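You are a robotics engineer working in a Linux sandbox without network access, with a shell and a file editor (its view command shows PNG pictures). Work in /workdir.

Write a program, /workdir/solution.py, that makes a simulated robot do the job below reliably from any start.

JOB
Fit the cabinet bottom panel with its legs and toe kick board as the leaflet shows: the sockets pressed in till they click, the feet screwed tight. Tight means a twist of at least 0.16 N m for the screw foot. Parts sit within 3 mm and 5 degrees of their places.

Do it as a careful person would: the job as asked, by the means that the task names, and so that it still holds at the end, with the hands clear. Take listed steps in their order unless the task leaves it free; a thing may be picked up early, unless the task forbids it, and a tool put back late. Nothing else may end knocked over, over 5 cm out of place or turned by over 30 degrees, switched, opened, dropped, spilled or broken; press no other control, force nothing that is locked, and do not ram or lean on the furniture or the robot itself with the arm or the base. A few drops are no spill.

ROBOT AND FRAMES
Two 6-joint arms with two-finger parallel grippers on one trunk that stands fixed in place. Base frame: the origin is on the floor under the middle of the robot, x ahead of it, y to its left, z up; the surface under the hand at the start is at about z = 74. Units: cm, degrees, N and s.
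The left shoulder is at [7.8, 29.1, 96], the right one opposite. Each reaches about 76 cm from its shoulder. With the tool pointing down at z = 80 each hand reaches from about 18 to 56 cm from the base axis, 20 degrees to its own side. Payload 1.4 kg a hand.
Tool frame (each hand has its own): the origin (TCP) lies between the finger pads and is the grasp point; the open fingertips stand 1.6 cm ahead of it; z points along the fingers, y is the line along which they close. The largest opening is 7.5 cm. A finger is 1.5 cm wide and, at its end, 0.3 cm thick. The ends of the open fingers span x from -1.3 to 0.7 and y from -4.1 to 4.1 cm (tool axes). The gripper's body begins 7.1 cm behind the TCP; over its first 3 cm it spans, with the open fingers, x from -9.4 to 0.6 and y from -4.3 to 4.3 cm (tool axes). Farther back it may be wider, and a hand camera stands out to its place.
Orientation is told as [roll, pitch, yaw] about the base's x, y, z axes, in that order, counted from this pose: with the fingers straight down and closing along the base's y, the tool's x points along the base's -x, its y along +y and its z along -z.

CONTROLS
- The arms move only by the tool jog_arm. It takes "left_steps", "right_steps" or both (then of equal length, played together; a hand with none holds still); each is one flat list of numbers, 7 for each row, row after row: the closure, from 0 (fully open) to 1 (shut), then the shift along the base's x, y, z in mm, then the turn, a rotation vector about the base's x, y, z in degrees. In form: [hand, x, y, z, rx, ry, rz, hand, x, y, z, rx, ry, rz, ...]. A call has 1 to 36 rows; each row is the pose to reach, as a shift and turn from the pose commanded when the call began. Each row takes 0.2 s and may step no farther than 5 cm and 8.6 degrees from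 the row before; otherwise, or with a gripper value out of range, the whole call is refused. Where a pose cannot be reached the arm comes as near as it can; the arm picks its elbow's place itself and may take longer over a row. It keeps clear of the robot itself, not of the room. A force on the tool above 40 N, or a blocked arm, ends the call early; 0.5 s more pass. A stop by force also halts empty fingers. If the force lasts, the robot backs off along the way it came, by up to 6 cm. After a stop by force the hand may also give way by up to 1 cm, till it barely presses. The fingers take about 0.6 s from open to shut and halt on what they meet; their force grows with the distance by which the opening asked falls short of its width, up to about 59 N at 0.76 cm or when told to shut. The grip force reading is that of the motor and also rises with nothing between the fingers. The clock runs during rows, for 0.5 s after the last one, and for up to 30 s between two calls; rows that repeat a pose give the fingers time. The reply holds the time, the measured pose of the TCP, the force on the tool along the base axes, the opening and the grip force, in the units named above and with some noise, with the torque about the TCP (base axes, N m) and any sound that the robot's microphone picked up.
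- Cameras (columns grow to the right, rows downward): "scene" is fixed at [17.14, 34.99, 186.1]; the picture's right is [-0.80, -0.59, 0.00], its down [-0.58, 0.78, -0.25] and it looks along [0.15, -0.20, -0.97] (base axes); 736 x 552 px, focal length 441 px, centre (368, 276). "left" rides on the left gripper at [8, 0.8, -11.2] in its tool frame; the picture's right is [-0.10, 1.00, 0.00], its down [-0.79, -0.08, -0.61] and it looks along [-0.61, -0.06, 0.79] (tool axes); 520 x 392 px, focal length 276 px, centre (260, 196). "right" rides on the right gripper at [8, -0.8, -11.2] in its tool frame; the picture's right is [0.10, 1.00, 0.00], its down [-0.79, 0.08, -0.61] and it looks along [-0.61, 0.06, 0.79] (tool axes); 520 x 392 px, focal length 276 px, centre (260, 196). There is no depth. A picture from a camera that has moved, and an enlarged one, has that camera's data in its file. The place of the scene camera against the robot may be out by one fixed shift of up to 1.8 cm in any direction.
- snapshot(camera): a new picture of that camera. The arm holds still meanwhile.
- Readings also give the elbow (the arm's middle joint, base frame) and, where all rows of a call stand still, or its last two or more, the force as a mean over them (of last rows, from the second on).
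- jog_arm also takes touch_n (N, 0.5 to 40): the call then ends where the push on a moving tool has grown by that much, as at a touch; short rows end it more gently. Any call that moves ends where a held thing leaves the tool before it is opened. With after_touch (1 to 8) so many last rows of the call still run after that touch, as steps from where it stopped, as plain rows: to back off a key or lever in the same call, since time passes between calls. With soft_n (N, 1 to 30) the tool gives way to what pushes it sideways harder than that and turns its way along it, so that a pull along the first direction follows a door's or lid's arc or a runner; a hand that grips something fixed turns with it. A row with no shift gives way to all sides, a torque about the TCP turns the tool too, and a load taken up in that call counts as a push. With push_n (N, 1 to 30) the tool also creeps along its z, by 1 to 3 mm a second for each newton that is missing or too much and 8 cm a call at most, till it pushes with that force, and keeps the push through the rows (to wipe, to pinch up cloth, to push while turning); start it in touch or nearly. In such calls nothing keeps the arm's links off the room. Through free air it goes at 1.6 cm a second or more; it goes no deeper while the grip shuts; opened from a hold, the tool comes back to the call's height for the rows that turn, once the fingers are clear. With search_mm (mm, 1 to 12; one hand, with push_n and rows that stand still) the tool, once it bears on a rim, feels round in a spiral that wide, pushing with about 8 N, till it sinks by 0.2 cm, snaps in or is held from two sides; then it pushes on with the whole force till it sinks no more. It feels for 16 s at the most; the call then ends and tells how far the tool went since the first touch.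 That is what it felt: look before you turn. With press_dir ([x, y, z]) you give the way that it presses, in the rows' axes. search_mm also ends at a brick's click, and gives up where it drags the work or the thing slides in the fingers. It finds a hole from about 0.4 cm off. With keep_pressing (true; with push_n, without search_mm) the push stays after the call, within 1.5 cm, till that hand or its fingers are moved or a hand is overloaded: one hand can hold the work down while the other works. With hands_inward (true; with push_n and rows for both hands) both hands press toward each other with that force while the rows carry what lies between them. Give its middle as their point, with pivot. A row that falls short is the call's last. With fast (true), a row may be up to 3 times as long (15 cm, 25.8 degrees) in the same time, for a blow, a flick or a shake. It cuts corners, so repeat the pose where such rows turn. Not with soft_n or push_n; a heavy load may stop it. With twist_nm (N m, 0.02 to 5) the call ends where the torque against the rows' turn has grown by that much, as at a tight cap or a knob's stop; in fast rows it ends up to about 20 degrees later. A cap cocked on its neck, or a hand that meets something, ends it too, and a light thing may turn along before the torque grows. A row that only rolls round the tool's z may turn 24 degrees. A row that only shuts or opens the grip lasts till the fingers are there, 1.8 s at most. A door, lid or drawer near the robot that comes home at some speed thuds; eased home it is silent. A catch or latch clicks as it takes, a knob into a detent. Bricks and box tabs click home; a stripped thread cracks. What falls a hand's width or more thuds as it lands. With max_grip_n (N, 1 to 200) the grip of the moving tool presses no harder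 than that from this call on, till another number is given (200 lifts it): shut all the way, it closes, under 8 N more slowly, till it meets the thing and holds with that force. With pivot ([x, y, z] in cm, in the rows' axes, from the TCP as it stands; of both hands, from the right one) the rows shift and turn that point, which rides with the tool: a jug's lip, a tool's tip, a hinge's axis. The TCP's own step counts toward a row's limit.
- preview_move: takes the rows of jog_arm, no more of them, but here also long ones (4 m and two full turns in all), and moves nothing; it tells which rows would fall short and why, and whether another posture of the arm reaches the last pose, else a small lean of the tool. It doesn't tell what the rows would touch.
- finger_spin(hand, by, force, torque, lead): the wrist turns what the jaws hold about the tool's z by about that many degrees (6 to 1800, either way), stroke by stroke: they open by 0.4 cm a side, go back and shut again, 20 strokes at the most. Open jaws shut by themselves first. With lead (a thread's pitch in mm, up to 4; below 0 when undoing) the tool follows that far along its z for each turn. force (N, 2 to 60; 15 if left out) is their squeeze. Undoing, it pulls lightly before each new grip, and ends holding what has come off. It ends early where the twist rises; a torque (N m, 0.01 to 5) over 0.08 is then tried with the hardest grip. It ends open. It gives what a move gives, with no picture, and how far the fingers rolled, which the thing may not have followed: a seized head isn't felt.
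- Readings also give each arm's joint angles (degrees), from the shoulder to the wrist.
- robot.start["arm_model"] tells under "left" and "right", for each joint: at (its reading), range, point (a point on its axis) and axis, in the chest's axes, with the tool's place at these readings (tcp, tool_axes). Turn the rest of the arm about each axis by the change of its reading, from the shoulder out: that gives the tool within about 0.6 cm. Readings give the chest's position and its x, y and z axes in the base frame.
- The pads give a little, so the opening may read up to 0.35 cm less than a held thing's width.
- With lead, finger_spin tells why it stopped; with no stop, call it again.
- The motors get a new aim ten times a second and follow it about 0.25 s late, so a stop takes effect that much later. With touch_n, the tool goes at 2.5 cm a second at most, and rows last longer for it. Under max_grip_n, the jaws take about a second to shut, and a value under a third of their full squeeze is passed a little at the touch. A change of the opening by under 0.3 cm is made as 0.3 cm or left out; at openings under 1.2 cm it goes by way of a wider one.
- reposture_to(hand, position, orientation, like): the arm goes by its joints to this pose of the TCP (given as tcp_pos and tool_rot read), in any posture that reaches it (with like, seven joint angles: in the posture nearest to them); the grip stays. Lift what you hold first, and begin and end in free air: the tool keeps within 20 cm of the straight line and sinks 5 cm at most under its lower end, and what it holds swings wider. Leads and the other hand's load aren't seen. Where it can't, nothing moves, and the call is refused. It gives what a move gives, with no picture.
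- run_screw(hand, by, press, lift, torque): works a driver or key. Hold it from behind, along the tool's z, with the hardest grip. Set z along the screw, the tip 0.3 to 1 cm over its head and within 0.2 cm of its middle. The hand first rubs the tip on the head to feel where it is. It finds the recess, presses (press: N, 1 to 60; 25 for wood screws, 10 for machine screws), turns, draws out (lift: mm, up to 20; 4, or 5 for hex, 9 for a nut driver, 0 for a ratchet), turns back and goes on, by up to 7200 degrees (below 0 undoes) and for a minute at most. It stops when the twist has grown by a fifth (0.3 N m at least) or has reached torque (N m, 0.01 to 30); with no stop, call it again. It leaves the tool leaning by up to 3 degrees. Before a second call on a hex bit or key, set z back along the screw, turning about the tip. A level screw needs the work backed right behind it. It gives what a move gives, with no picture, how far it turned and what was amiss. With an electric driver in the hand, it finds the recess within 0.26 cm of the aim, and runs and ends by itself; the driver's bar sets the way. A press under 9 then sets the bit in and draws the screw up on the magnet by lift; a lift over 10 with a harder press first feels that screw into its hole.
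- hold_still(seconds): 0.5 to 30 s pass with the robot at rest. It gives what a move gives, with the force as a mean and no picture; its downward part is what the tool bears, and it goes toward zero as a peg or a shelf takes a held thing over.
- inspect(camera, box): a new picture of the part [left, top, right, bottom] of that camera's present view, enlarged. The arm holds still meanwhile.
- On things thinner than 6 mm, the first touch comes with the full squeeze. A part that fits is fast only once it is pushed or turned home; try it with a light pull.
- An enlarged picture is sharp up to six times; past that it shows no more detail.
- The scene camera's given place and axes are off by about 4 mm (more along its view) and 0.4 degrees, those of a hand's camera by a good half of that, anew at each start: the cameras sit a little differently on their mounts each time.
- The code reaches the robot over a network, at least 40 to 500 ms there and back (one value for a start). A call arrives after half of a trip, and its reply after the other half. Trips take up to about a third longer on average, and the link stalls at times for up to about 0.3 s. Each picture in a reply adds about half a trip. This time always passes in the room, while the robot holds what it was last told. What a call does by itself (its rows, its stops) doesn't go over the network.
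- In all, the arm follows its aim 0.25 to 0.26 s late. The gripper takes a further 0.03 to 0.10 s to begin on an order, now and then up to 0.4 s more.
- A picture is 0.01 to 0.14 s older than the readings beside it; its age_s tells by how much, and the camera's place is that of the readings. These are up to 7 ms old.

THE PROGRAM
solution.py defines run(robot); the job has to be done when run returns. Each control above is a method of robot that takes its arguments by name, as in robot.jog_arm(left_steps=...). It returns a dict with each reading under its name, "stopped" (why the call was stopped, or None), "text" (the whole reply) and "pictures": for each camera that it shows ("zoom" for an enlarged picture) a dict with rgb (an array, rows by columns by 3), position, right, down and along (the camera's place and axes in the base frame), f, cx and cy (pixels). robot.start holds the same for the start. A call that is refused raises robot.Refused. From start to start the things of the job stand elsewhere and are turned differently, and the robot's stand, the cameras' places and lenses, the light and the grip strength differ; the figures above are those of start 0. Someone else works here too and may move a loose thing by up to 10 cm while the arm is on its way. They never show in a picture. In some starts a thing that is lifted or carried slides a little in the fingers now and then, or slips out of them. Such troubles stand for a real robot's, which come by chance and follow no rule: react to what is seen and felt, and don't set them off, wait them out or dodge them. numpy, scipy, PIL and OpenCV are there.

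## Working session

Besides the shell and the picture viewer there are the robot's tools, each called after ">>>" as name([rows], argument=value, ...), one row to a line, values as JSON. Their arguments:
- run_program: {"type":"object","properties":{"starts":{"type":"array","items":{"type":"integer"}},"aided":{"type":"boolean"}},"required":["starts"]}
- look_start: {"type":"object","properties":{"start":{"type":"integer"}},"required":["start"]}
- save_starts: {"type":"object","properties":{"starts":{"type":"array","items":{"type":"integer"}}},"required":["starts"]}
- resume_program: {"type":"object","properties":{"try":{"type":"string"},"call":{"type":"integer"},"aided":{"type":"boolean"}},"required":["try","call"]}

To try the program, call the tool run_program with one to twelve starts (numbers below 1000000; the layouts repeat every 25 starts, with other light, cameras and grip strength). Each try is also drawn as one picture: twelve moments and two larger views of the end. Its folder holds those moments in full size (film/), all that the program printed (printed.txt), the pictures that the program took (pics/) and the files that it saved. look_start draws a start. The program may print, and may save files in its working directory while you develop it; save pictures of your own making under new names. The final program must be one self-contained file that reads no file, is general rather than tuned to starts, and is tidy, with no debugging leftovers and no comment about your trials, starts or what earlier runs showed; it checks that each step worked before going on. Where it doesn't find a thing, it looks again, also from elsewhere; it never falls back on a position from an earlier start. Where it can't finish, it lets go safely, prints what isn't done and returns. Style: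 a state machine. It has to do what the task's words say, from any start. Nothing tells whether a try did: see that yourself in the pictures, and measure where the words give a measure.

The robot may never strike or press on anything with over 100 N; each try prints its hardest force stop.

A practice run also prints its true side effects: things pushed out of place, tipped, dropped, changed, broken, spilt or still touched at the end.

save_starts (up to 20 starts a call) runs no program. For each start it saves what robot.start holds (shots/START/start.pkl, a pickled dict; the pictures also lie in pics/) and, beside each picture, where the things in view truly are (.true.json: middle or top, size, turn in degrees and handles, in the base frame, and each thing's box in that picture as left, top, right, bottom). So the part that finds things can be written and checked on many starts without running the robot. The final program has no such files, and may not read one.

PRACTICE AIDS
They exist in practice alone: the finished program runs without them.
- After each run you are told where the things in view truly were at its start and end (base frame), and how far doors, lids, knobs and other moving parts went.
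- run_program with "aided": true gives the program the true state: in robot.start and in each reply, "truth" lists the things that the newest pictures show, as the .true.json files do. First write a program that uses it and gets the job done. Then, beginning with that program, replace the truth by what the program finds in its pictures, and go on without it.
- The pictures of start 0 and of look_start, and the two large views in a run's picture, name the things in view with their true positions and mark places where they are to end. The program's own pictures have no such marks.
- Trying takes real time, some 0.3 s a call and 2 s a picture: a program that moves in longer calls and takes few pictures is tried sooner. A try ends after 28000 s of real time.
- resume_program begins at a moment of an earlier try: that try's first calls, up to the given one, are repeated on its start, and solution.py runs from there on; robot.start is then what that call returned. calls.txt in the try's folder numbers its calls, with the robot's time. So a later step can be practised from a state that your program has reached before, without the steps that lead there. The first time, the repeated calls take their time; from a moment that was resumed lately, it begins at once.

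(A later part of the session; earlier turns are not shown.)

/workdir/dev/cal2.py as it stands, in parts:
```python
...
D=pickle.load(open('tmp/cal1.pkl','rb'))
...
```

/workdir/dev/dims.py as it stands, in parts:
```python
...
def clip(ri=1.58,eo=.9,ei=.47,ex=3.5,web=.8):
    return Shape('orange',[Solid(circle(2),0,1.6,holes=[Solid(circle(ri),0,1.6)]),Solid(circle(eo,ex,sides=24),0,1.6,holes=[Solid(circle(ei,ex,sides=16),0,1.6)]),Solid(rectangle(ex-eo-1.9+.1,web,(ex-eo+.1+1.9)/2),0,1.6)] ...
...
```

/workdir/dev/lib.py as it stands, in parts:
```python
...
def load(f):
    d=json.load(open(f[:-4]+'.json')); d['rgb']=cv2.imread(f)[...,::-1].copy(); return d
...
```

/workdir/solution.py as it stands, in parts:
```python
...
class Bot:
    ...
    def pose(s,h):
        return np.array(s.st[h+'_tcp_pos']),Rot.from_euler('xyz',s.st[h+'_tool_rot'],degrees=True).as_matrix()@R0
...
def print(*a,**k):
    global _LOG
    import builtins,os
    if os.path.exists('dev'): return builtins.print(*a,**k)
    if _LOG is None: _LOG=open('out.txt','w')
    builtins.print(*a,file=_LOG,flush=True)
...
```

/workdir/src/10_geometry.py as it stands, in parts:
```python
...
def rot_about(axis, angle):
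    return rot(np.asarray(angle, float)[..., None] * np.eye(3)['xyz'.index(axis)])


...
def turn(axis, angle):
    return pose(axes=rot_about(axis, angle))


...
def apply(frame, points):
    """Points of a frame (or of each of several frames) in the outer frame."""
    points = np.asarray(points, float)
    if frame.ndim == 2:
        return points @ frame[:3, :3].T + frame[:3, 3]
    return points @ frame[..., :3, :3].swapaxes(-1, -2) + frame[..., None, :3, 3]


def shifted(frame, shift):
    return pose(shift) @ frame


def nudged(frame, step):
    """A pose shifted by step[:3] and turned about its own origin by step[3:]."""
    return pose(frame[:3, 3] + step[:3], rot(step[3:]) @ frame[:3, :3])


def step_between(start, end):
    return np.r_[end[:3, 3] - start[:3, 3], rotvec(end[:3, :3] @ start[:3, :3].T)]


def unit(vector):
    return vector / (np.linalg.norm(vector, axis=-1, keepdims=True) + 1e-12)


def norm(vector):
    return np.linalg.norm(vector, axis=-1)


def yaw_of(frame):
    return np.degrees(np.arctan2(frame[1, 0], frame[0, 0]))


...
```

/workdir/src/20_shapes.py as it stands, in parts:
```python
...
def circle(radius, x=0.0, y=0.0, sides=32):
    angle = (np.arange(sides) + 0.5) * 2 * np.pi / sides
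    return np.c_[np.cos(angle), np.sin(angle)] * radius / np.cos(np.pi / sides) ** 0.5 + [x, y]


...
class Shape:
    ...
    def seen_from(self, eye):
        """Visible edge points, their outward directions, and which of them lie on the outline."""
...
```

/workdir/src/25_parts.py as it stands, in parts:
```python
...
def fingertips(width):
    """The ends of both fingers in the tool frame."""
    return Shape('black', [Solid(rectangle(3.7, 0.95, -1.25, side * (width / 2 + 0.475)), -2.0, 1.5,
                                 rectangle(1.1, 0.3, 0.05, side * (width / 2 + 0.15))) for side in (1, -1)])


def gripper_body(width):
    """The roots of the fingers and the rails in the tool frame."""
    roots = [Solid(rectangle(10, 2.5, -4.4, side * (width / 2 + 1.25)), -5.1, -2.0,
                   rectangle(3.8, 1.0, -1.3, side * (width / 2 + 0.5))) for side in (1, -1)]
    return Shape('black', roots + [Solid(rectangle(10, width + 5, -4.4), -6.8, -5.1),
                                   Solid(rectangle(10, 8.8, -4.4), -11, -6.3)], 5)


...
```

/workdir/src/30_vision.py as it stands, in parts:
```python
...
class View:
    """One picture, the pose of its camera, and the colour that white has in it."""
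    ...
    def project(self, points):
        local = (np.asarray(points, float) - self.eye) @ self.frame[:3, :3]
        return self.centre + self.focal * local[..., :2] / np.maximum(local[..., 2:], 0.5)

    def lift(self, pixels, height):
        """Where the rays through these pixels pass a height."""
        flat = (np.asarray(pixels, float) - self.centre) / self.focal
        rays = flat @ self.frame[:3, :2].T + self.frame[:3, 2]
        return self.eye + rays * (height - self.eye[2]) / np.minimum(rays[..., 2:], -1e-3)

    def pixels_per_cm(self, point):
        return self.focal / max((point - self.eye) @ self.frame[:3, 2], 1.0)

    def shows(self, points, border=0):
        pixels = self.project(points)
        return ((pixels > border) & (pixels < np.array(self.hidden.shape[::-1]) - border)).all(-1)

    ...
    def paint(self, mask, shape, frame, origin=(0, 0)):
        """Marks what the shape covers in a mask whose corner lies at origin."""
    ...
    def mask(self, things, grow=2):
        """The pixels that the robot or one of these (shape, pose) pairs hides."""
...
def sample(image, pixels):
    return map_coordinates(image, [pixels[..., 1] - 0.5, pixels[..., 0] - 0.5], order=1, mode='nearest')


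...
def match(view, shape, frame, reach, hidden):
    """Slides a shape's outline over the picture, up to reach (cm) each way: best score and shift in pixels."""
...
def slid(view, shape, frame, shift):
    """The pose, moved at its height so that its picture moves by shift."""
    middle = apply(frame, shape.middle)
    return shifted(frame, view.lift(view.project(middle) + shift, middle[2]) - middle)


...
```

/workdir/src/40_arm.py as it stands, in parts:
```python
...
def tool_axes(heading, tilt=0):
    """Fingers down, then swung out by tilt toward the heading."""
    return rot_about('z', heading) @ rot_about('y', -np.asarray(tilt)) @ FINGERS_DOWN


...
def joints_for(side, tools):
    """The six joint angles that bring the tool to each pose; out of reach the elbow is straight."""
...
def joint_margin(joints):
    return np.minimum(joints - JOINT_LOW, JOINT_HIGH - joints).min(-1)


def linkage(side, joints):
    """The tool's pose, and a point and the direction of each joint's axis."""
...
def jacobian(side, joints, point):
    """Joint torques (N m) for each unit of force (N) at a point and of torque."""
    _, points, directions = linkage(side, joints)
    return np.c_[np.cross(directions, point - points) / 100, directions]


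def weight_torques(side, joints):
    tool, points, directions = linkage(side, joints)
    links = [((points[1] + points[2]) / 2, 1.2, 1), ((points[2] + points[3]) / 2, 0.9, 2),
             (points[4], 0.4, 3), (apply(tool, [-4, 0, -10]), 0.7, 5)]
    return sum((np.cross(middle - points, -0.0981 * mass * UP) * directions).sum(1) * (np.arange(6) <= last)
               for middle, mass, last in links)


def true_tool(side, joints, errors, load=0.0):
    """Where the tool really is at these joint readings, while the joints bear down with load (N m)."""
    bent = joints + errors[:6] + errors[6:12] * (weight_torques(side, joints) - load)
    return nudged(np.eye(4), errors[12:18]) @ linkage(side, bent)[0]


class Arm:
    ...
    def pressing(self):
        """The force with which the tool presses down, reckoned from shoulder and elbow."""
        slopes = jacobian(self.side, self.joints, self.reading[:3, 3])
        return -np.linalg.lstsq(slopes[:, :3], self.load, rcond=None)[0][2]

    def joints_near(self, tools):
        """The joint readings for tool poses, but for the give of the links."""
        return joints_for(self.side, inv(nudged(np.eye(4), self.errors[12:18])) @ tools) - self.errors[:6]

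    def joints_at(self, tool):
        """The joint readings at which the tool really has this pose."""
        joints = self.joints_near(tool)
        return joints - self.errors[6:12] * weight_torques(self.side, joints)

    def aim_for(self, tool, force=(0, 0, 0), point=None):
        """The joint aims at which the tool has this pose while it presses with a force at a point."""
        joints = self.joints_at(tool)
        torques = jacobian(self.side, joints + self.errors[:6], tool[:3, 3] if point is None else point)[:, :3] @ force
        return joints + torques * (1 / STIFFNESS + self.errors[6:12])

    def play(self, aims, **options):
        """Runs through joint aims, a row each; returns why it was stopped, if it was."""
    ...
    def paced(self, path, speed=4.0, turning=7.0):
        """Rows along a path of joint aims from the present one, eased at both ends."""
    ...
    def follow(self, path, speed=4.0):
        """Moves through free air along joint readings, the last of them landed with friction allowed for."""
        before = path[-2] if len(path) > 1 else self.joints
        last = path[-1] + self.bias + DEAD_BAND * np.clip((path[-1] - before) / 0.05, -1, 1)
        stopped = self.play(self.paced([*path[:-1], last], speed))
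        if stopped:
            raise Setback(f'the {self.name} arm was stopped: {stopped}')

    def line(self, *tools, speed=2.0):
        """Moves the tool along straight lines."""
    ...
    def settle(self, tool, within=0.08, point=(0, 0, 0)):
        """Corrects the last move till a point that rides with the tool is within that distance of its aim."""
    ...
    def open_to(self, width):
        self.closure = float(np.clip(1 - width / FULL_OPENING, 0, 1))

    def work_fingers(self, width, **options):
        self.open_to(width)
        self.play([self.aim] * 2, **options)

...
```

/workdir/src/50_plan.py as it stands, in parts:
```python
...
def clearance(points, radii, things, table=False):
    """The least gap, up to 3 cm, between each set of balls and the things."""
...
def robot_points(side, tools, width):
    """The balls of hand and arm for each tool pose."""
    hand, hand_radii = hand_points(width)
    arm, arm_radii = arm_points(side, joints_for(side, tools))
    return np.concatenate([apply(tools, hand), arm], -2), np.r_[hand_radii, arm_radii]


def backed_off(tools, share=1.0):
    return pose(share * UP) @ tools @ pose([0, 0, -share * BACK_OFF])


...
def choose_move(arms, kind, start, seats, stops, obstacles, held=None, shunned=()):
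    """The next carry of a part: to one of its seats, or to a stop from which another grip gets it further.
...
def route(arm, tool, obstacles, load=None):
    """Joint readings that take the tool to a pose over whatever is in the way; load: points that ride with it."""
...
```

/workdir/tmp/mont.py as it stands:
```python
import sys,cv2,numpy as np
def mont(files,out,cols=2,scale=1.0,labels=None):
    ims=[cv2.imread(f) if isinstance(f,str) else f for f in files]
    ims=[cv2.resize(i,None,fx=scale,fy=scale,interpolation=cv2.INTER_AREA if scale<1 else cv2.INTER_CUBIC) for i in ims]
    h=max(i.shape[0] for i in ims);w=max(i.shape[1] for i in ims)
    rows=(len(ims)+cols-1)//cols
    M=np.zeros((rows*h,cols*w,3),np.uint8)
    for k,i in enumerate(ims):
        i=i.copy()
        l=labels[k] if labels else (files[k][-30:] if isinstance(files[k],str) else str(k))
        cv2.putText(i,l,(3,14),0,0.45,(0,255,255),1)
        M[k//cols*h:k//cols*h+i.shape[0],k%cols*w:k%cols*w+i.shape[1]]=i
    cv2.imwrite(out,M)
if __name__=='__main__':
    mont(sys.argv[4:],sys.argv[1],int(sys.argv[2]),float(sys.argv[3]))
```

```bash
cd /workdir && cat > src/60_survey.py <<'EOF'


# ---------------------------------------------------------------- finding things

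ON_TABLE = [1, 1, 0.15, 0.5, 0.5, 8]


def upright(frame, height):
    return pose([*frame[:2, 3], height], rot_about('z', yaw_of(frame)))


def best_match(view, shape, frames, reach, hidden):
    """The best fitting of several poses, slid to where it fits, and its score."""
    matches = [match(view, shape, frame, reach, hidden) for frame in frames]
    best = int(np.argmax([score for score, _ in matches]))
    return slid(view, shape, frames[best], matches[best][1]), matches[best][0]


def turned(shape, frame, angles):
    """The pose turned about the upright through the shape's middle."""
    middle = pose(apply(frame, shape.middle))
    return [middle @ turn('z', angle) @ inv(middle) @ frame for angle in angles]


def white_in(view, panel):
    """The colour of the panel's face."""
    points = np.array(list(itertools.product(np.arange(-7, 7), np.arange(-10, 10), [0])))
    points = apply(panel, points)
    pixels = view.project(points[view.shows(points, 2)])
    pixels = pixels[sample(view.hidden, pixels) == 0]
    return np.array([np.percentile(sample(view.rgb[..., c], pixels), 60) for c in range(3)])


class SceneCamera:
    """The fixed camera; the panel tells its height and what is white."""

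    def __init__(self, robot):
        self.robot, self.correction, self.white, self.wide = robot, np.eye(4), None, None

    def look(self):
        self.wide = View(self.robot.snapshot(camera='scene')['pictures']['scene'], self.white, self.correction)
        return self.wide

    def zoom(self, point, span):
        """An enlarged picture about span (cm) high round a point."""
        size = np.array(self.wide.hidden.shape[::-1])
        half = size / 2 * np.clip(span * self.wide.pixels_per_cm(point) / size[1], 1 / 6, 1)
        middle = np.clip(self.wide.project(point), half, size - half)
        box = [int(round(edge)) for edge in np.r_[middle - half, middle + half]]
        return View(self.robot.inspect(camera='scene', box=box)['pictures']['zoom'], self.white, self.correction)

    def find_panel(self):
        """The panel's pose, or None."""
        view = self.look()
        grid = np.stack(np.meshgrid(np.arange(10, 85, 0.5), np.arange(-60, 60, 0.5), [PANEL_Z], indexing='ij'), -1)[:, :, 0]
        blue = sample(view.rgb[..., 2], view.project(grid))
        contrast = cv2.blur(blue, (60, 44)) - cv2.blur(blue, (72, 56))
        panel = pose(grid[np.unravel_index(contrast.argmax(), contrast.shape)])
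        self.white = white_in(view, panel)
        view = self.zoom(panel[:3, 3], 48)
        panel, _ = best_match(view, PANEL, turned(PANEL, panel, range(-20, 21, 4)), 3, view.hidden)
        found = max((fit(view, PANEL, frame, [2, 2, 1.5, 0.4, 0.4, 5], reach=1.0) for frame in turned(PANEL, panel, (0, 180))),
                    key=lambda result: result.support)
        if found.support < 0.5:
            return None
        middle = found.frame[:3, 3]
        self.correction = shifted(self.correction, (middle - view.eye) * (PANEL_Z - middle[2]) / (middle - view.eye)[2])
        return upright(pose(view.lift(view.project(middle), PANEL_Z), found.frame[:3, :3]), PANEL_Z)


def camera_in_tool(side):
    along, right = np.array([-0.61, -0.06 * side, 0.79]), np.array([-0.1 * side, 1, 0])
    return pose([8, 0.8 * side, -11.2], Rotation.from_matrix(np.array([right, np.cross(along, right), along]).T).as_matrix())


def viewpoints(arm, point, distances, obstacles, lowest):
    """Free tool poses from which the hand's camera looks at a point, just past the fingertips."""
    heading, tilt, roll, distance = np.array(list(itertools.product(range(-180, 180, 15), range(-15, 70, 10), (-20, 0, 20), distances))).T
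    axes = tool_axes(heading, tilt) @ rot_about('x', roll)
    camera = camera_in_tool(arm.side)
    tools = pose(point - (axes @ (camera[:3, 3] + distance[:, None] * (camera[:3, :3] @ unit(np.array([0, -0.25, 1]))))[..., None])[..., 0], axes)
    tools = tools[(tools[:, 2, 3] > lowest) & (joint_margin(arm.joints_near(tools)) > 15)]
    if len(tools):
        tools = tools[clearance(*robot_points(arm.side, tools, FULL_OPENING), obstacles.supports + obstacles.others, table=True) > 2.9]
    return tools


def calibration_poses(arm, panel, obstacles, count=6):
    """Views of the panel that tell the most about the arm's errors, in an order that keeps the way short."""
    tools = viewpoints(arm, panel[:3, 3], (26, 33), obstacles, TABLE_Z + 15)
    tools = tools[::len(tools) // 150 + 1]
    joints, slopes = arm.joints_near(tools), []
    for tool, angles in zip(tools, joints):
        turning = jacobian(arm.side, angles, panel[:3, 3]).T * np.c_[[np.radians(100) / 0.06] * 3 + [1 / 0.12] * 3]
        shifting = np.r_[np.eye(3) / 0.06, np.zeros((3, 3))]
        slopes.append(np.c_[turning, turning * weight_torques(arm.side, angles), shifting] * ERROR_SPREAD[:15])
    known, chosen = np.eye(15), []
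    for _ in range(count):
        chosen.append(int(np.argmax([np.linalg.slogdet(known + slope.T @ slope)[1] for slope in slopes])))
        known = known + slopes[chosen[-1]].T @ slopes[chosen[-1]]
    order = min(itertools.permutations(chosen), key=lambda order: abs(np.diff([arm.joints, *joints[list(order)]], axis=0)).max(1).sum())
    return tools[list(order)]


def calibrate(arm, panel, obstacles, things):
    """Fits the arm's errors and its camera's mount to several views of the panel and of its own fingertips."""
    sightings, mounts = [], []

    def misses(errors):
        parts = [(errors - ERROR_MEAN) / ERROR_SPREAD]
        for joints, seen, weight in sightings:
            frame = true_tool(arm.side, joints, errors) @ nudged(np.eye(4), errors[18:]) @ arm.mount @ seen
            parts.append(weight @ step_between(panel, frame))
        return np.concatenate(parts)

    for tool in calibration_poses(arm, panel, obstacles):
        arm.follow(route(arm, tool, obstacles))
        view, tool = arm.look(), arm.tool
        if not sightings:
            arm.white = view.white = white_in(view, panel)
        hidden = view.mask(things, 5)
        guess, _ = best_match(view, PANEL, turned(PANEL, panel, range(-6, 7, 3)), 4 if len(sightings) < 3 else 2, hidden)
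        found = fit(view, PANEL, guess, [2, 2, 1.5, 3, 3, 4], hidden, reach=1.6)
        tips = fit(view, fingertips(arm.width), tool, [0.3, 0.3, 0.3, 0.2, 0.2, 0.2], view.mask([], 0) * 0 | view.mask([(gripper_body(arm.width), tool)], 8) & 1
                   if False else view.paint(np.zeros_like(hidden), gripper_body(arm.width + 0.0), tool), 0.5, tool[:3, :3])
        debug('cal', arm.name, arm.joints, step_between(panel, found.frame), '%.2f %.2f' % (found.support, tips.support), step_between(np.eye(4), inv(tips.frame) @ tool))
        if found.support > 0.5:
            spread = np.linalg.inv(found.information + 1e-3 * np.eye(6)) + np.diag([0.04] * 3 + [0.1] * 3) ** 2
            correction = tool @ nudged(np.eye(4), arm.errors[18:]) @ arm.mount
            sightings.append((arm.joints, inv(correction) @ found.frame, np.linalg.cholesky(np.linalg.inv(spread)).T))
        if tips.support > 0.75:
            mounts.append(step_between(np.eye(4), inv(tips.frame) @ tool @ nudged(np.eye(4), arm.errors[18:]) @ arm.mount))
            arm.mount = nudged(np.eye(4), np.median(mounts, 0))
        arm.errors = least_squares(misses, arm.errors, x_scale=ERROR_SPREAD, loss='soft_l1', f_scale=2, max_nfev=8).x
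    debug('errors', arm.errors, np.median(mounts, 0), misses(arm.errors)[24:].reshape(-1, 6))
    return len(sightings) >= 4
EOF
python - <<'EOF'
s=open('/workdir/src/60_survey.py').read()
a=s.index("        tips = fit(view, fingertips"); b=s.index("        debug('cal'")
s=s[:a]+"""        roots = cv2.dilate(view.paint(np.zeros_like(hidden), gripper_body(arm.width), tool), np.ones((13, 13), np.uint8))
        tips = fit(view, fingertips(arm.width), tool, [0.3, 0.3, 0.3, 0.2, 0.2, 0.2], roots, 0.5, tool[:3, :3])
"""+s[b:]
open('/workdir/src/60_survey.py','w').write(s)
EOF
cat > dev/dbg.py <<'EOF'


# ---- development aids
import os, pickle, time
np.set_printoptions(precision=2, suppress=True, linewidth=200)
_LOG = None
CLOCK = {'t': 0, 'n': 0}
def debug(*a):
    global _LOG
    if os.path.exists('src'):
        return print(*a)
    if _LOG is None:
        _LOG = open('out.txt', 'w')
    print('[%d %.0f]' % (CLOCK['n'], CLOCK['t']), *a, file=_LOG, flush=True)
class Spy:
    def __init__(s, robot):
        s._r = robot; s.start = robot.start; s.Refused = robot.Refused; s.last = robot.start
    def __getattr__(s, name):
        def call(**k):
            r = getattr(s._r, name)(**k); CLOCK['n'] += 1; CLOCK['t'] = r.get('time_s', CLOCK['t']); s.last = r
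            extra = {a: b for a, b in r.items() if not a.startswith(('left_', 'right_', 'chest', 'text', 'time_s', 'pictures', 'truth')) and b is not None}
            if extra and name not in ('snapshot', 'inspect'): debug('   reply', name, extra)
            return r
        return call
def keep(tag, view, items, hidden=None):
    "saves an overlay picture"
    if os.path.exists('src'): return
    im = (255 * (view.rgb / 255) ** .6).astype('uint8')[..., ::-1].copy()
    hidden = view.hidden if hidden is None else hidden
    im[(hidden > 0) & (cv2.erode(hidden, np.ones((3, 3), 'uint8')) == 0)] = (255, 120, 0)
    k = 2 if im.shape[1] < 600 else 1.5
    im = cv2.resize(im, None, fx=k, fy=k, interpolation=cv2.INTER_CUBIC)
    for sh, T in items:
        P, _, ol = sh.seen_from(apply(inv(T), view.eye))
        for p, s in zip(view.project(apply(T, P)) * k - .5, ol):
            if abs(p).max() < 5000: cv2.circle(im, tuple(int(x) for x in p * 8), 7, (0, 0, 255) if s else (0, 255, 0), -1, cv2.LINE_AA, 3)
    cv2.imwrite('k%04d_%s.jpg' % (CLOCK['n'], tag), im, [1, 85])
def stash(tag, obj):
    if not os.path.exists('src'): pickle.dump(obj, open('s%04d_%s.pkl' % (CLOCK['n'], tag), 'wb'))
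EOF
cat > dev/x0.py <<'EOF'
NAMES={'leg socket':SOCKETS,'plinth leg':LEGS,'kick clip':CLIPS,'screw foot':FEET,'toe kick board':BOARDS}
class Lab:
    def __init__(s,robot,names=('left','right')):
        s.r=robot=Spy(robot); s.arms=[Arm(robot,n) for n in('left','right')]
        for a in s.arms: a.park()
        s.cam=SceneCamera(robot); s.panel=s.cam.find_panel(); s.cam.look(); T=robot.last['truth']
        true=np.round(s.panel[:2,3]/5)*5; off=np.r_[s.panel[:2,3]-true,0]; debug('panel',s.panel[:3,3],yaw_of(s.panel),s.cam.correction[:3,3])
        s.parts=[]
        for t in T:
            if t['name'] in NAMES:
                k=NAMES[t['name']]; R=rot_about('z',t['yaw']+(90 if k is CLIPS else 0))@rot_about('x',t['tilt'])
                s.parts.append([k,pose(np.array(t['centre'])+off-R@k.shape.middle,R),t['tilt']])
        s.sup=[(SLAB,s.panel),(LEG_HOLDER,shifted(s.panel,[0,-26.2,-1.8])),(SOCKET_HOLDER,shifted(s.panel,[5.8,26.6,-1.8]))]
        s.fixed=[(STAND,np.eye(4)),(LEAFLET,s.panel@pose([24,0,-1.8],rot_about('y',30)))]
        for a in s.arms:
            if a.name in names:
                calibrate(a,s.panel,s.obs(),s.things()); s.park(a)
    def things(s,but=None): return [(p[0].shape,p[1]) for p in s.parts if p is not but]
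    def obs(s,but=None): return Obstacles(s.sup,s.fixed+s.things(but))
    def park(s,a):
        a.follow(route(a,pose([8,55*a.side,100],tool_axes(85*a.side)),s.obs())); a.parked=True
    def seats(s,kind,k):
        x,y=STATIONS[k]
        if kind is SOCKETS: return [s.panel@pose([x,y,-1],rot_about('z',a)) for a in(90,-90)]
        if kind is LEGS: return [s.panel@pose([x,y,1],rot_about('z',a)) for a in(0,90,180,270)]
        if kind is CLIPS: return [s.panel@pose([x,y,2.6],rot_about('z',180))]
        if kind is FEET: return [s.panel@pose([x,y,6.75],rot_about('z',a)) for a in range(0,360,30)]
    def choose(s,kind,k,arms=None):
        best=None
        for p in s.parts:
            if p[0] is kind and p[2]==0:
                m=choose_move(arms or s.arms,kind,p[1],s.seats(kind,k),lambda:(np.zeros((0,4,4)),np.zeros(0)),s.obs(p))
                if m and (best is None or m.cost<best[1].cost): best=p,m
        return best
    def pick(s,p,k,arms=None):
        kind=p[0]; sh=kind.shape
        for it in range(2):
            m=choose_move(arms or s.arms,kind,p[1],s.seats(kind,k),lambda:(np.zeros((0,4,4)),np.zeros(0)),s.obs(p)); a=m.arm
            for b in s.arms:
                if b is not a and not b.parked: s.park(b)
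            look=backed_off(p[1]@m.grip); d=step_between(a.tool,look)
            if it and norm(d[:3])<2 and norm(d[3:])<12: break
            a.open_to(m.width+FINGER_PLAY); a.follow(route(a,look,s.obs()))
            v=a.look(); T,_=best_match(v,sh,[p[1]],1.5,v.hidden); r=fit(v,sh,T,ON_TABLE); keep('pick',v,[(sh,r.frame)])
            debug('pick',kind.name,a.name,'cost %.2f'%m.cost,step_between(p[1],r.frame),'%.2f %.2f %.2f'%r[2:]); p[1]=r.frame
        tool=p[1]@m.grip; a.line(backed_off(tool,.5),tool); debug(' at',step_between(tool,a.tool)); a.settle(tool,.12); debug(' settled',step_between(tool,a.tool),a.bias)
        a.work_fingers(0); debug(' width',a.width,step_between(tool,a.tool)); held=inv(a.tool)@p[1]
        a.line(shifted(tool,3*UP)); return m,held
    def inhand(s,a,v,sh,held):
        r=fit(v,sh,a.tool@held,[.4,.2,.4,1.5,4,4],axes=a.tool[:3,:3],reach=.5); new=inv(a.tool)@r.frame
        debug(' inhand',step_between(held,new),'%.2f %.2f %.2f'%r[2:],np.sqrt(np.diag(np.linalg.inv(r.information+1e-2*np.eye(6))))); return new
    def align(s,m,p,held,gap):
        a=m.arm; kind=p[0]; sh=kind.shape; seat=inv(s.panel)@m.target; panel=s.panel
        a.follow(route(a,shifted(m.target,(kind.rise+.5)*UP)@inv(held),s.obs(p),apply(held,sh.corners[::3])))
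        for it in range(2):
            v=a.look(); held=s.inhand(a,v,sh,held); hid=v.mask(s.things(p)+[(sh,a.tool@held)],3)
            r=fit(v,PANEL,panel,[.3,.3,.2,.25,.25,.3],hid,reach=.5,expected=s.panel); panel=r.frame; keep('align',v,[(sh,a.tool@held),(PANEL,panel)],hid)
            debug(' panel',step_between(s.panel@seat,panel@seat),'%.2f %.2f %.2f'%r[2:],'part off',step_between(panel@seat,a.tool@held))
            tool=shifted(panel@seat,gap*UP)@inv(held)
            if it==0: a.line(tool); debug(' at',step_between(tool,a.tool))
            a.settle(tool,.05,held[:3,3]); debug(' settled',step_between(tool@held,a.tool@held),a.bias)
        return panel@seat,held
    def push(s,a,seat,held,height,force,rows=4,tag=''):
        tool=shifted(seat,height*UP)@inv(held); aim=a.aim_for(tool,-force*UP,seat[:3,3])+a.bias
        aim=aim+DEAD_BAND*np.clip((aim-a.aim)/.05,-1,1); a.heard=''
        a.play(list(np.linspace(a.aim,aim,rows+1)[1:])); d=step_between(seat,a.tool@held)
        debug('  push',tag,height,force,'->',d,'F %.1f'%a.pressing(),s.r.last[a.name+'_contact_force'],a.width); return d[2]
    def release(s,a,m,seat,held,height=0):
        s.push(a,seat,held,height,0,tag='unload'); a.work_fingers(m.width+FINGER_PLAY); a.line(backed_off(a.tool))
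def truths(s,kind):
    s.cam.look()
    debug('truth',[(t['centre'],t['yaw'],t['tilt']) for t in s.r.last['truth'] if NAMES.get(t['name']) is kind])
EOF
cat > dev/x1.py <<'EOF'
def run(robot):
    s=Lab(robot,('left',))
    for k in (2,0):
        p,m=s.choose(SOCKETS,k,s.arms[:1]); m,held=s.pick(p,k,s.arms[:1]); a=m.arm
        seat,held=s.align(m,p,held,1.35)
        z=s.push(a,seat,held,.6,1)
        for F in (3,6,10,15,20,26,32):
            z=s.push(a,seat,held,z,F)
            if F in(6,20,32):
                v=a.look(); s.inhand(a,v,SOCKET,held); r=fit(v,PANEL,s.panel,[.3,.3,.2,.5,.5,.5],v.mask([(SOCKET,a.tool@held)],3),reach=.8); debug('   panel',step_between(seat,r.frame@inv(s.panel)@seat)); keep('push',v,[(SOCKET,a.tool@held),(PANEL,r.frame)])
            if 'click' in a.heard: break
        s.release(a,m,seat,held,z); p[1]=seat; p[2]=-1
        v=a.look(); r=fit(v,SOCKET,seat,[.3,.3,.5,3,3,3]); debug('after',step_between(seat,r.frame),r[2:]); truths(s,SOCKETS)
EOF
cat > dev/mk.sh <<'EOF'
#!/bin/bash
cd /workdir; cat src/*.py dev/dbg.py "$@" > solution.py; python -m py_compile solution.py && echo built
EOF
chmod +x dev/mk.sh; echo "exec(open('dev/dbg.py').read())" >> dev/lib.py; dev/mk.sh dev/x0.py dev/x1.py; cat > dev/t1.py <<'EOF'
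exec(open('dev/lib.py').read()); exec(open('dev/x0.py').read())
d=pickle.load(open('shots/0/start.pkl','rb'))
class R: start=d
a=Arm(R,'left'); print(a.joints,d['left_joint angles'],step_between(a.reading,linkage(1,a.joints)[0]))
panel=pose([40,10,75.8]); ob=Obstacles([(SLAB,panel)],[(STAND,np.eye(4)),(LEAFLET,panel@pose([24,0,-1.8],rot_about('y',30)))])
t=time.time(); T=calibration_poses(a,panel,ob); print(time.time()-t,T[:,:3,3],a.joints_near(T))
t=time.time(); p=route(a,T[0],ob); print(time.time()-t,len(a.paced(p)))
t=time.time(); m=choose_move([a],SOCKETS,pose([39.5,54.9,74],rot_about('z',-149)),[panel@pose([7,10.5,-1],rot_about('z',x)) for x in(90,-90)],lambda:(np.zeros((0,4,4)),np.zeros(0)),ob); print(time.time()-t,m)
print(step_between(T[0],true_tool(1,a.joints_at(T[0]),a.errors)))
EOF
python dev/t1.py
```

```text
built
[27.6  11.07 81.8  87.21 89.73 27.7 ] [27.6, 11.1, 0.0, 81.8, 87.2, 89.7, 27.7] [-0.  0.  0. -0. -0. -0.]
0.07404708862304688 [[27.63  3.98 89.93]
 [27.63  3.98 89.93]
 [38.59  6.69 95.18]
 [26.39 13.58 89.61]
 [27.78 16.98 89.61]
 [39.93 24.07 89.61]] [[ 59.05  25.53  93.2   67.24 121.1   65.19]
 [ 59.05  25.53  93.2   67.24 121.1   65.19]
 [ 27.4   24.8   81.69  72.44  85.12 102.45]
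 [ 35.3  -20.93 144.86  24.81  95.    44.43]
 [ 20.95 -19.49 143.79  25.63  79.78  19.22]
 [  1.25  26.9   91.9   66.99  58.87 -64.84]]
0.013231039047241211 6
0.5669412612915039 Move(arm=<__main__.Arm object at 0x7fbc0eb730e0>, grip=array([[ 0.84,  0.5 , -0.22,  0.33],
       [ 0.48, -0.87, -0.13,  0.19],
       [-0.26,  0.  , -0.97,  3.7 ],
       [ 0.  ,  0.  ,  0.  ,  1.  ]]), width=np.float64(3.9), target=array([[ 0. , -1. ,  0. , 47. ],
       [ 1. ,  0. ,  0. , 20.5],
       [ 0. ,  0. ,  1. , 74.8],
       [ 0. ,  0. ,  0. ,  1. ]]), final=True, cost=np.float64(0.22499999999999903))
[-0.    0.    0.    0.01  0.   -0.  ]
```

```bash
cd /workdir && python - <<'EOF'
s=open('src/60_survey.py').read()
s=s.replace("""        chosen.append(int(np.argmax([np.linalg.slogdet(known + slope.T @ slope)[1] for slope in slopes])))
""","""        chosen.append(max(set(range(len(tools))) - set(chosen), key=lambda k: np.linalg.slogdet(known + slopes[k].T @ slopes[k])[1]))
""")
open('src/60_survey.py','w').write(s)
EOF
dev/mk.sh dev/x0.py dev/x1.py
```

```text
built
```

>>> run_program(starts=[0], aided=true)

```text
start 0: the program ran to its end; ended at 146 s after 88 calls; force stops 0; side effects: none; picture: runs/012_start0/film.png
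truly, at the start (base frame, cm): plinth leg middle [61.2, -25.3, 75.5], turned -103.0 degrees; plinth leg middle [44.9, -40.9, 77.8], turned -90.0 degrees; plinth leg middle [49.2, -25.9, 77.8], turned 164.0 degrees; plinth leg middle [58.3, -17.6, 77.8], turned -141.0 degrees; kick clip middle [25.0, 14.8, 74.8], turned 0.0 degrees; kick clip middle [29.9, 39.4, 74.8], turned 22.0 degrees; toe kick board middle [41.9, -31.5, 79.4], turned 2.0 degrees; leg socket middle [60.9, 40.9, 75.8], turned 59.0 degrees; screw foot middle [22.8, -8.8, 75.6], turned 156.0 degrees; leg socket middle [39.5, 54.9, 75.8], turned -149.0 degrees; screw foot middle [23.4, -17.0, 75.6], turned 172.0 degrees; leg socket middle [60.1, 50.1, 75.8], turned -74.0 degrees; screw foot middle [57.4, 13.9, 75.6], turned 21.0 degrees; leg socket middle [50.0, 32.7, 76.6], turned -90.0 degrees; screw foot middle [36.1, -20.2, 75.8], turned -90.0 degrees; cabinet bottom panel middle [39.9, 10.0, 74.9], turned -90.0 degrees
truly, at the end (base frame, cm): plinth leg middle [61.2, -25.3, 75.5], turned -103.0 degrees; plinth leg middle [44.9, -40.9, 77.8], turned -90.0 degrees; plinth leg middle [49.2, -25.9, 77.8], turned 164.0 degrees; plinth leg middle [58.3, -17.6, 77.8], turned -141.0 degrees; kick clip middle [25.0, 14.8, 74.8], turned 0.0 degrees; kick clip middle [29.9, 39.4, 74.8], turned 22.0 degrees; toe kick board middle [41.9, -31.5, 79.4], turned 2.0 degrees; leg socket middle [60.9, 40.9, 75.8], turned 59.0 degrees; screw foot middle [22.8, -8.8, 75.6], turned 156.0 degrees; leg socket middle [35.2, 20.5, 76.6], turned 90.0 degrees; screw foot middle [23.4, -17.0, 75.6], turned 172.0 degrees; leg socket middle [60.1, 50.1, 75.8], turned -74.0 degrees; screw foot middle [57.4, 13.9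, 75.6], turned 21.0 degrees; leg socket middle [47.0, 20.5, 77.5], turned -90.0 degrees; screw foot middle [36.1, -20.2, 75.8], turned -90.0 degrees; cabinet bottom panel middle [39.9, 10.0, 74.9], turned -90.0 degrees
```

```bash
cd /workdir; cut -c1-220 $(ls -d runs/* | tail -1)/out.txt
```

```text
[5 4] panel [39.78  8.87 75.8 ] -0.18535418853313398 [-0.17  0.2   0.83]
[6 12]    reply jog_arm {"left joints allow a turn about the tool's z of": [50.0, -190.0]}
[7 12] cal left [  3.31  25.8   92.85  65.3   58.34 -62.99] [-0.39  1.69 -1.47  3.12  1.56  0.58] 0.97 0.94 [ 0.26 -0.12 -0.22  0.03 -0.13  0.1 ]
[8 14]    reply jog_arm {"left joints allow a turn about the tool's z of": [70.0, -170.0]}
[9 14] cal left [  0.85  13.64 112.17  50.5   60.01 -46.61] [0.02 0.04 0.14 1.2  0.37 0.53] 0.89 0.90 [-0.02  0.07 -0.03 -0.07 -0.1   0.08]
[10 18]    reply jog_arm {"left joints allow a turn about the tool's z of": [150.0, -100.0]}
[11 18] cal left [ 22.1  -19.94 143.82  25.11  82.38  21.66] [-0.18 -0.26  0.04 -0.3   0.35 -0.09] 0.98 0.97 [-0.02  0.07  0.01  0.   -0.11 -0.02]
[12 21]    reply jog_arm {"left joints allow a turn about the tool's z of": [180.0, -70.0]}
[13 21] cal left [ 37.24 -21.72 144.91  24.23  98.    47.39] [ 0.08  0.1   0.02 -0.04  0.06  0.3 ] 0.98 0.86 [-0.09  0.07 -0.01 -0.   -0.07  0.01]
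[14 24]    reply jog_arm {"left joints allow a turn about the tool's z of": [200.0, -40.0]}
[15 24] cal left [ 61.54  25.24  94.03  66.27 124.13  69.21] [ 0.16 -0.12  0.15 -0.2   0.7  -0.29] 0.99 0.97 [ 0.01  0.04  0.05 -0.02 -0.08  0.  ]
[16 28]    reply jog_arm {"left joints allow a turn about the tool's z of": [210.0, -30.0]}
[17 28] cal left [37.3  23.63 83.2  71.54 97.37 83.54] [ 0.32 -0.04  0.04 -0.   -0.01  0.09] 0.96 0.98 [-0.02  0.05  0.03  0.09 -0.07 -0.14]
[17 28] errors [-0.72 -0.55  1.22 -0.04 -3.1  -1.99  0.07  0.08  0.03  0.46  0.49  0.6   1.31 -0.49  0.08  0.21 -0.53 -0.04 -0.   -0.    0.03 -0.3   0.    0.04] [ 0.24  0.   -0.22 -0.03 -0.25  0.18] [[-0.95 -1.49 -0.68 -
 [ 2.76  2.21 -0.71  0.36 -0.63  1.03]
 [-0.88 -1.11  0.39 -0.04 -0.34 -1.  ]
 [-1.34 -0.05 -0.26 -1.41  0.13  1.16]
 [-0.57  0.02  1.04  0.55  1.74 -1.48]
 [ 2.52  0.77  0.54 -0.03  0.78  0.56]]
[18 34]    reply jog_arm {"left joints allow a turn about the tool's z of": [120.0, -120.0]}
[19 43]    reply jog_arm {"left joints allow a turn about the tool's z of": [150.0, -90.0]}
[20 43] pick socket left cost 0.22 [ 0.25  0.22  0.11  0.64  0.11 -0.05] 0.99 1.00 0.94
[21 48]    reply jog_arm {"left joints allow a turn about the tool's z of": [90.0, -150.0]}
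[22 48] pick socket left cost 0.23 [-0.    0.06  0.    0.31  0.06  0.6 ] 0.94 1.00 0.93
[23 50]    reply jog_arm {"left joints allow a turn about the tool's z of": [90.0, -150.0]}
[23 50]  at [ 0.23  0.14  0.19  0.32 -0.23  0.12]
[24 51]    reply jog_arm {"left joints allow a turn about the tool's z of": [90.0, -150.0]}
[25 53]    reply jog_arm {"left joints allow a turn about the tool's z of": [90.0, -150.0]}
[25 53]  settled [ 0.01 -0.05  0.03  0.16  0.13 -0.23] [ 0.1   0.03 -0.27  0.08  0.13  0.23]
[26 54]    reply jog_arm {"left joints allow a turn about the tool's z of": [90.0, -150.0]}
[26 54]  width 3.8 [ 0.15 -0.04  0.27  0.3   0.39  0.04]
[27 56]    reply jog_arm {"left joints allow a turn about the tool's z of": [90.0, -150.0]}
[28 60]    reply jog_arm {"left joints allow a turn about the tool's z of": [20.0, -220.0]}
[29 60]  inhand [ 0.24  0.11 -0.41  3.08 -0.06 16.01] 0.93 0.67 0.91 [0.01 0.02 0.02 0.3  0.36 0.45]
[29 60]  panel [ 0.04 -0.1   0.05 -0.3   0.1  -0.27] 0.74 0.48 0.66 part off [  0.13   0.12   2.48  -0.19  -1.03 -16.04]
[30 63]    reply jog_arm {"left joints allow a turn about the tool's z of": [40.0, -200.0]}
[30 63]  at [-0.1  -0.13 -0.06  0.24  0.01 -0.13]
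[31 64]    reply jog_arm {"left joints allow a turn about the tool's z of": [40.0, -200.0]}
[32 66]    reply jog_arm {"left joints allow a turn about the tool's z of": [40.0, -200.0]}
[33 67]    reply jog_arm {"left joints allow a turn about the tool's z of": [40.0, -200.0]}
[34 68]    reply jog_arm {"left joints allow a turn about the tool's z of": [40.0, -200.0]}
[34 68]  settled [ 0.07  0.08  0.02 -0.17  0.3  -0.08] [ 0.23  0.02 -0.2  -0.13  0.17  0.25]
[35 68]  inhand [-0.02 -0.04 -0.06  0.71  0.33  0.69] 0.91 0.67 0.88 [0.01 0.02 0.02 0.29 0.37 0.44]
[35 68]  panel [ 0.08  0.09  0.1  -0.33  0.17 -0.03] 0.72 0.50 0.56 part off [-0.01 -0.1   1.39  0.22  0.71 -1.16]
[36 70]    reply jog_arm {"left joints allow a turn about the tool's z of": [40.0, -200.0]}
[37 71]    reply jog_arm {"left joints allow a turn about the tool's z of": [40.0, -200.0]}
[38 72]    reply jog_arm {"left joints allow a turn about the tool's z of": [40.0, -200.0]}
[39 74]    reply jog_arm {"left joints allow a turn about the tool's z of": [40.0, -200.0]}
[39 74]  settled [-0.   -0.09  0.05 -0.19  0.09 -0.39] [ 0.28 -0.13 -0.04 -0.08  0.14  0.2 ]
[40 76]    reply jog_arm {"left joints allow a turn about the tool's z of": [40.0, -200.0]}
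[40 76]   push  0.6 1 -> [-0.04 -0.01  0.78  0.11  0.09  0.27] F 1.8 [-2.5, 0.0, 3.8] 3.8
[41 77]    reply jog_arm {"left joints allow a turn about the tool's z of": [40.0, -200.0]}
[41 77]   push  0.7766978206225446 3 -> [-0.09 -0.22  0.79  0.03  0.37 -0.39] F -0.1 [-0.6, 1.1, 0.7] 3.8
[42 79]    reply jog_arm {"left joints allow a turn about the tool's z of": [40.0, -200.0]}
[42 79]   push  0.7903815924113502 6 -> [-0.05 -0.06  0.71 -0.06 -0.04  0.27] F 5.4 [0.7, 0.3, 5.2] 3.8
[43 79]  inhand [-0.01  0.03  0.09  0.08 -0.1   0.08] 0.99 0.69 0.93 [0.01 0.02 0.02 0.29 0.37 0.45]
[43 79]    panel [ 0.11  0.07  0.1  -0.35  0.21 -0.08]
[44 81]    reply jog_arm {"left joints allow a turn about the tool's z of": [40.0, -200.0]}
[44 81]   push  0.7056151021312189 10 -> [-0.16 -0.23  0.47  0.13 -0.03 -0.38] F 8.1 [-1.6, 0.5, 9.2] 3.8
[45 83]    reply jog_arm {"left joints allow a turn about the tool's z of": [40.0, -200.0]}
[45 83]   push  0.4657397621262902 15 -> [ 0.01 -0.03  0.37  0.14 -0.13  0.22] F 14.0 [-2.5, -1.3, 15.5] 3.8
[46 85]    reply jog_arm {"left joints allow a turn about the tool's z of": [40.0, -200.0], 'heard': 'snap'}
[46 85]   push  0.37219532913900366 20 -> [-0.04 -0.11  0.01 -0.12 -0.03 -0.13] F 16.7 [2.5, -1.9, 16.3] 3.8
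[47 85]  inhand [-0.06 -0.02  0.09  0.1  -0.01  0.21] 0.96 0.68 0.96 [0.01 0.02 0.02 0.29 0.38 0.44]
[47 85]    panel [ 0.05 -0.03  0.14 -0.47  0.24 -0.34]
[48 87]    reply jog_arm {"left joints allow a turn about the tool's z of": [40.0, -200.0]}
[48 87]   push  0.0127185642716654 26 -> [-0.22 -0.03 -0.11  0.09  0.   -0.  ] F 26.2 [0.6, -2.3, 25.0] 3.8
[49 89]    reply jog_arm {"left joints allow a turn about the tool's z of": [40.0, -200.0]}
[49 89]   push  -0.10550368755440331 32 -> [-0.45 -0.11 -0.34  0.27  0.5  -0.24] F 30.7 [1.3, -0.2, 30.2] 3.8
[50 89]  inhand [-0.05 -0.01  0.09  0.03 -0.18  0.19] 0.96 0.68 0.96 [0.01 0.02 0.02 0.29 0.38 0.44]
[50 89]    panel [-0.35 -0.03 -0.22 -0.23  0.83 -0.44]
[51 91]    reply jog_arm {"left joints allow a turn about the tool's z of": [40.0, -200.0]}
[51 91]   push unload -0.34235599911826853 0 -> [-0.04 -0.06 -0.07  0.03 -0.06  0.21] F 0.2 [-2.2, -1.0, 2.0] 3.8
[52 93]    reply jog_arm {"left joints allow a turn about the tool's z of": [40.0, -200.0]}
[53 95]    reply jog_arm {"left joints allow a turn about the tool's z of": [40.0, -210.0]}
[54 95] after [-0.01 -0.1  -0.19  0.11 -0.45  0.26] (np.float64(0.9891304347826086), np.float64(1.0), 0.894399106502533)
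[55 95] truth [([60.9, 40.9, 75.8], 59.0, 0), ([35.2, 20.5, 76.6], 90.0, 0), ([60.1, 50.1, 75.8], -74.0, 0), ([50.0, 32.7, 76.6], -90.0, 0)]
[56 103]    reply jog_arm {"left joints allow a turn about the tool's z of": [20.0, -220.0]}
[57 103] pick socket left cost 0.23 [ 0.16  0.04 -0.03 -0.   -0.02  0.21] 0.96 1.00 0.95
[58 106]    reply jog_arm {"left joints allow a turn about the tool's z of": [20.0, -220.0]}
[58 106]  at [ 0.04 -0.08 -0.04  0.08 -0.26  0.16]
[58 106]  settled [ 0.04 -0.08 -0.04  0.08 -0.26  0.16] [ 0.28 -0.13 -0.04 -0.08  0.14  0.2 ]
[59 108]    reply jog_arm {"left joints allow a turn about the tool's z of": [20.0, -220.0]}
[59 108]  width 3.8 [ 0.01 -0.16 -0.09  0.18 -0.05  0.1 ]
[60 110]    reply jog_arm {"left joints allow a turn about the tool's z of": [20.0, -220.0]}
[61 112]    reply jog_arm {"left joints allow a turn about the tool's z of": [40.0, -200.0]}
[62 112]  inhand [-0.24  0.08  0.04  0.29 -0.17  1.07] 0.99 0.63 0.94 [0.01 0.02 0.02 0.27 0.43 0.51]
[62 112]  panel [ 0.04 -0.07  0.03 -0.14 -0.01 -0.14] 0.79 0.37 0.56 part off [ 0.3  -0.56  2.47 -0.21 -0.24 -0.96]
[63 114]    reply jog_arm {"left joints allow a turn about the tool's z of": [40.0, -200.0]}
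[63 114]  at [ 0.09 -0.12 -0.07 -0.02  0.08 -0.04]
[64 115]    reply jog_arm {"left joints allow a turn about the tool's z of": [40.0, -200.0]}
[65 116]    reply jog_arm {"left joints allow a turn about the tool's z of": [40.0, -200.0]}
[66 118]    reply jog_arm {"left joints allow a turn about the tool's z of": [40.0, -200.0]}
[67 119]    reply jog_arm {"left joints allow a turn about the tool's z of": [40.0, -200.0]}
[67 119]  settled [-0.59 -0.22 -0.26  0.08  0.66 -0.25] [-0.09 -0.13 -0.55  0.12  0.07 -0.01]
[68 119]  inhand [ 0.02  0.02 -0.03 -0.18 -0.11 -0.23] 0.90 0.62 0.85 [0.01 0.02 0.02 0.27 0.43 0.51]
[68 119]  panel [ 0.01 -0.06  0.08 -0.22 -0.07 -0.1 ] 0.79 0.33 0.51 part off [-0.55 -0.2   1.07  0.04  0.61 -0.02]
[69 121]    reply jog_arm {"left joints allow a turn about the tool's z of": [40.0, -200.0]}
[70 122]    reply jog_arm {"left joints allow a turn about the tool's z of": [40.0, -200.0]}
[71 123]    reply jog_arm {"left joints allow a turn about the tool's z of": [40.0, -200.0]}
[72 125]    reply jog_arm {"left joints allow a turn about the tool's z of": [40.0, -200.0]}
[72 125]  settled [-0.06  0.07 -0.13  0.06 -0.08  0.03] [-0.07 -0.08 -0.2  -0.03 -0.07 -0.06]
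[73 126]    reply jog_arm {"left joints allow a turn about the tool's z of": [40.0, -200.0]}
[73 126]   push  0.6 1 -> [-0.21 -0.1   0.87  0.25  0.32 -0.06] F 2.0 [-4.3, 1.8, 3.7] 3.8
[74 128]    reply jog_arm {"left joints allow a turn about the tool's z of": [40.0, -200.0]}
[74 128]   push  0.8739185821493436 3 -> [-0.16  0.05  0.88  0.01  0.63  0.06] F 2.0 [-1.9, 0.7, 2.4] 3.8
[75 130]    reply jog_arm {"left joints allow a turn about the tool's z of": [40.0, -200.0]}
[75 130]   push  0.8770978648698531 6 -> [-0.13 -0.02  0.93 -0.05  0.2   0.02] F 6.3 [3.6, -0.5, 7.4] 3.8
[76 130]  inhand [-0.1  -0.02  0.07  0.04  0.11  0.17] 0.88 0.62 0.85 [0.01 0.02 0.02 0.27 0.43 0.51]
[76 130]    panel [ 0.03 -0.02  0.16 -0.3  -0.43  0.07]
[77 132]    reply jog_arm {"left joints allow a turn about the tool's z of": [40.0, -200.0]}
[77 132]   push  0.9338697158402312 10 -> [-0.12  0.05  0.93 -0.1   0.09  0.1 ] F 10.5 [-2.8, -0.6, 10.4] 3.8
[78 134]    reply jog_arm {"left joints allow a turn about the tool's z of": [40.0, -200.0]}
[78 134]   push  0.9332316072803621 15 -> [-0.07 -0.15  0.98 -0.1   0.11 -0.05] F 14.9 [1.5, 1.2, 16.0] 3.8
[79 136]    reply jog_arm {"left joints allow a turn about the tool's z of": [40.0, -200.0]}
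[79 136]   push  0.9774923694711077 20 -> [ 0.01  0.08  0.99 -0.2   0.09  0.21] F 19.7 [0.7, -1.0, 21.8] 3.8
[80 136]  inhand [-0.06 -0.04  0.    0.05  0.06  0.12] 0.90 0.63 0.85 [0.01 0.02 0.02 0.28 0.43 0.5 ]
[80 136]    panel [ 0.16  0.1   0.22 -0.2  -0.42  0.13]
[81 138]    reply jog_arm {"left joints allow a turn about the tool's z of": [40.0, -200.0]}
[81 138]   push  0.9874036972195768 26 -> [-0.26 -0.05  0.94 -0.11  0.56 -0.05] F 25.7 [1.5, -0.8, 26.1] 3.8
[82 140]    reply jog_arm {"left joints allow a turn about the tool's z of": [40.0, -200.0]}
[82 140]   push  0.9442353887858133 32 -> [-0.44  0.13  0.58 -0.02  0.93  0.14] F 30.7 [0.7, -1.4, 30.6] 3.8
[83 140]  inhand [-0.01 -0.    0.04 -0.08 -0.04  0.04] 0.87 0.62 0.84 [0.01 0.02 0.02 0.28 0.43 0.5 ]
[83 140]    panel [-0.29  0.25 -0.12 -0.24 -0.01  0.37]
[84 142]    reply jog_arm {"left joints allow a turn about the tool's z of": [40.0, -200.0]}
[84 142]   push unload 0.582447972408346 0 -> [-0.01 -0.18  1.01 -0.23  0.07  0.01] F 0.2 [-3.6, 1.2, -1.0] 3.8
[85 143]    reply jog_arm {"left joints allow a turn about the tool's z of": [40.0, -200.0]}
[86 145]    reply jog_arm {"left joints allow a turn about the tool's z of": [40.0, -200.0]}
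[87 145] after [0.11 0.04 0.73 0.14 2.03 0.29] (np.float64(0.8240740740740741), np.float64(1.0), 0.8582262992858887)
[88 145] truth [([60.9, 40.9, 75.8], 59.0, 0), ([35.2, 20.5, 76.6], 90.0, 0), ([60.1, 50.1, 75.8], -74.0, 0), ([47.0, 20.5, 77.5], -90.0, 2)]
```

```bash
cd /workdir && sed -i "s/'left_', 'right_', 'chest'/'left', 'right', 'chest'/" dev/dbg.py && cat > dev/x2.py <<'EOF'
def run(robot):
    robot=Spy(robot); arms=[Arm(robot,n) for n in('left','right')]; rng=np.random.default_rng(1); D=[]; t0=time.time()
    for a in arms: a.park()
    for a,p,hd,tl in [(arms[0],[40,15,90],-20,10),(arms[1],[52,-5,90],30,40)]:
        q0=joints_for(a.side,pose(p,tool_axes(hd,tl))); a.follow([q0])
        def go(tag,aims,w=None):
            a.play(aims); r=robot.last; D.append((a.name,tag,np.array(aims),a.joints,w,np.r_[r[a.name+'_contact_force'],r[a.name+'_wrist_torque']],weight_torques(a.side,a.joints)))
        go('hold',[a.aim])
        for n in (1,4):
            for k in range(10):
                go('ramp%d'%n,list(np.linspace(a.aim,q0+rng.uniform(-.9,.9,6),n+1)[1:]))
                if k%2: go('hold',[a.aim])
        for name,seq in [('d1',[.7,-.6,.5,-.4,.3,-.2,.1,0]),('d2',[.6,-.4,.2,0]),('d3',[.9,-.7,.5,-.3,0])]:
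            for k in range(6):
                w=q0+rng.uniform(-.5,.5,6); go(name,[w+x for x in seq],w)
                if k%3==0: go('hold',[a.aim],w)
        pic=robot.snapshot(camera=a.name)['pictures'][a.name]; debug((inv(a.reading)@View(pic).frame).round(4).tolist())
        a.follow([joints_for(a.side,pose([8,55*a.side,100],tool_axes(85*a.side)))])
    stash('D',D); debug('real',time.time()-t0)
EOF
dev/mk.sh dev/x2.py
```

```text
built
```

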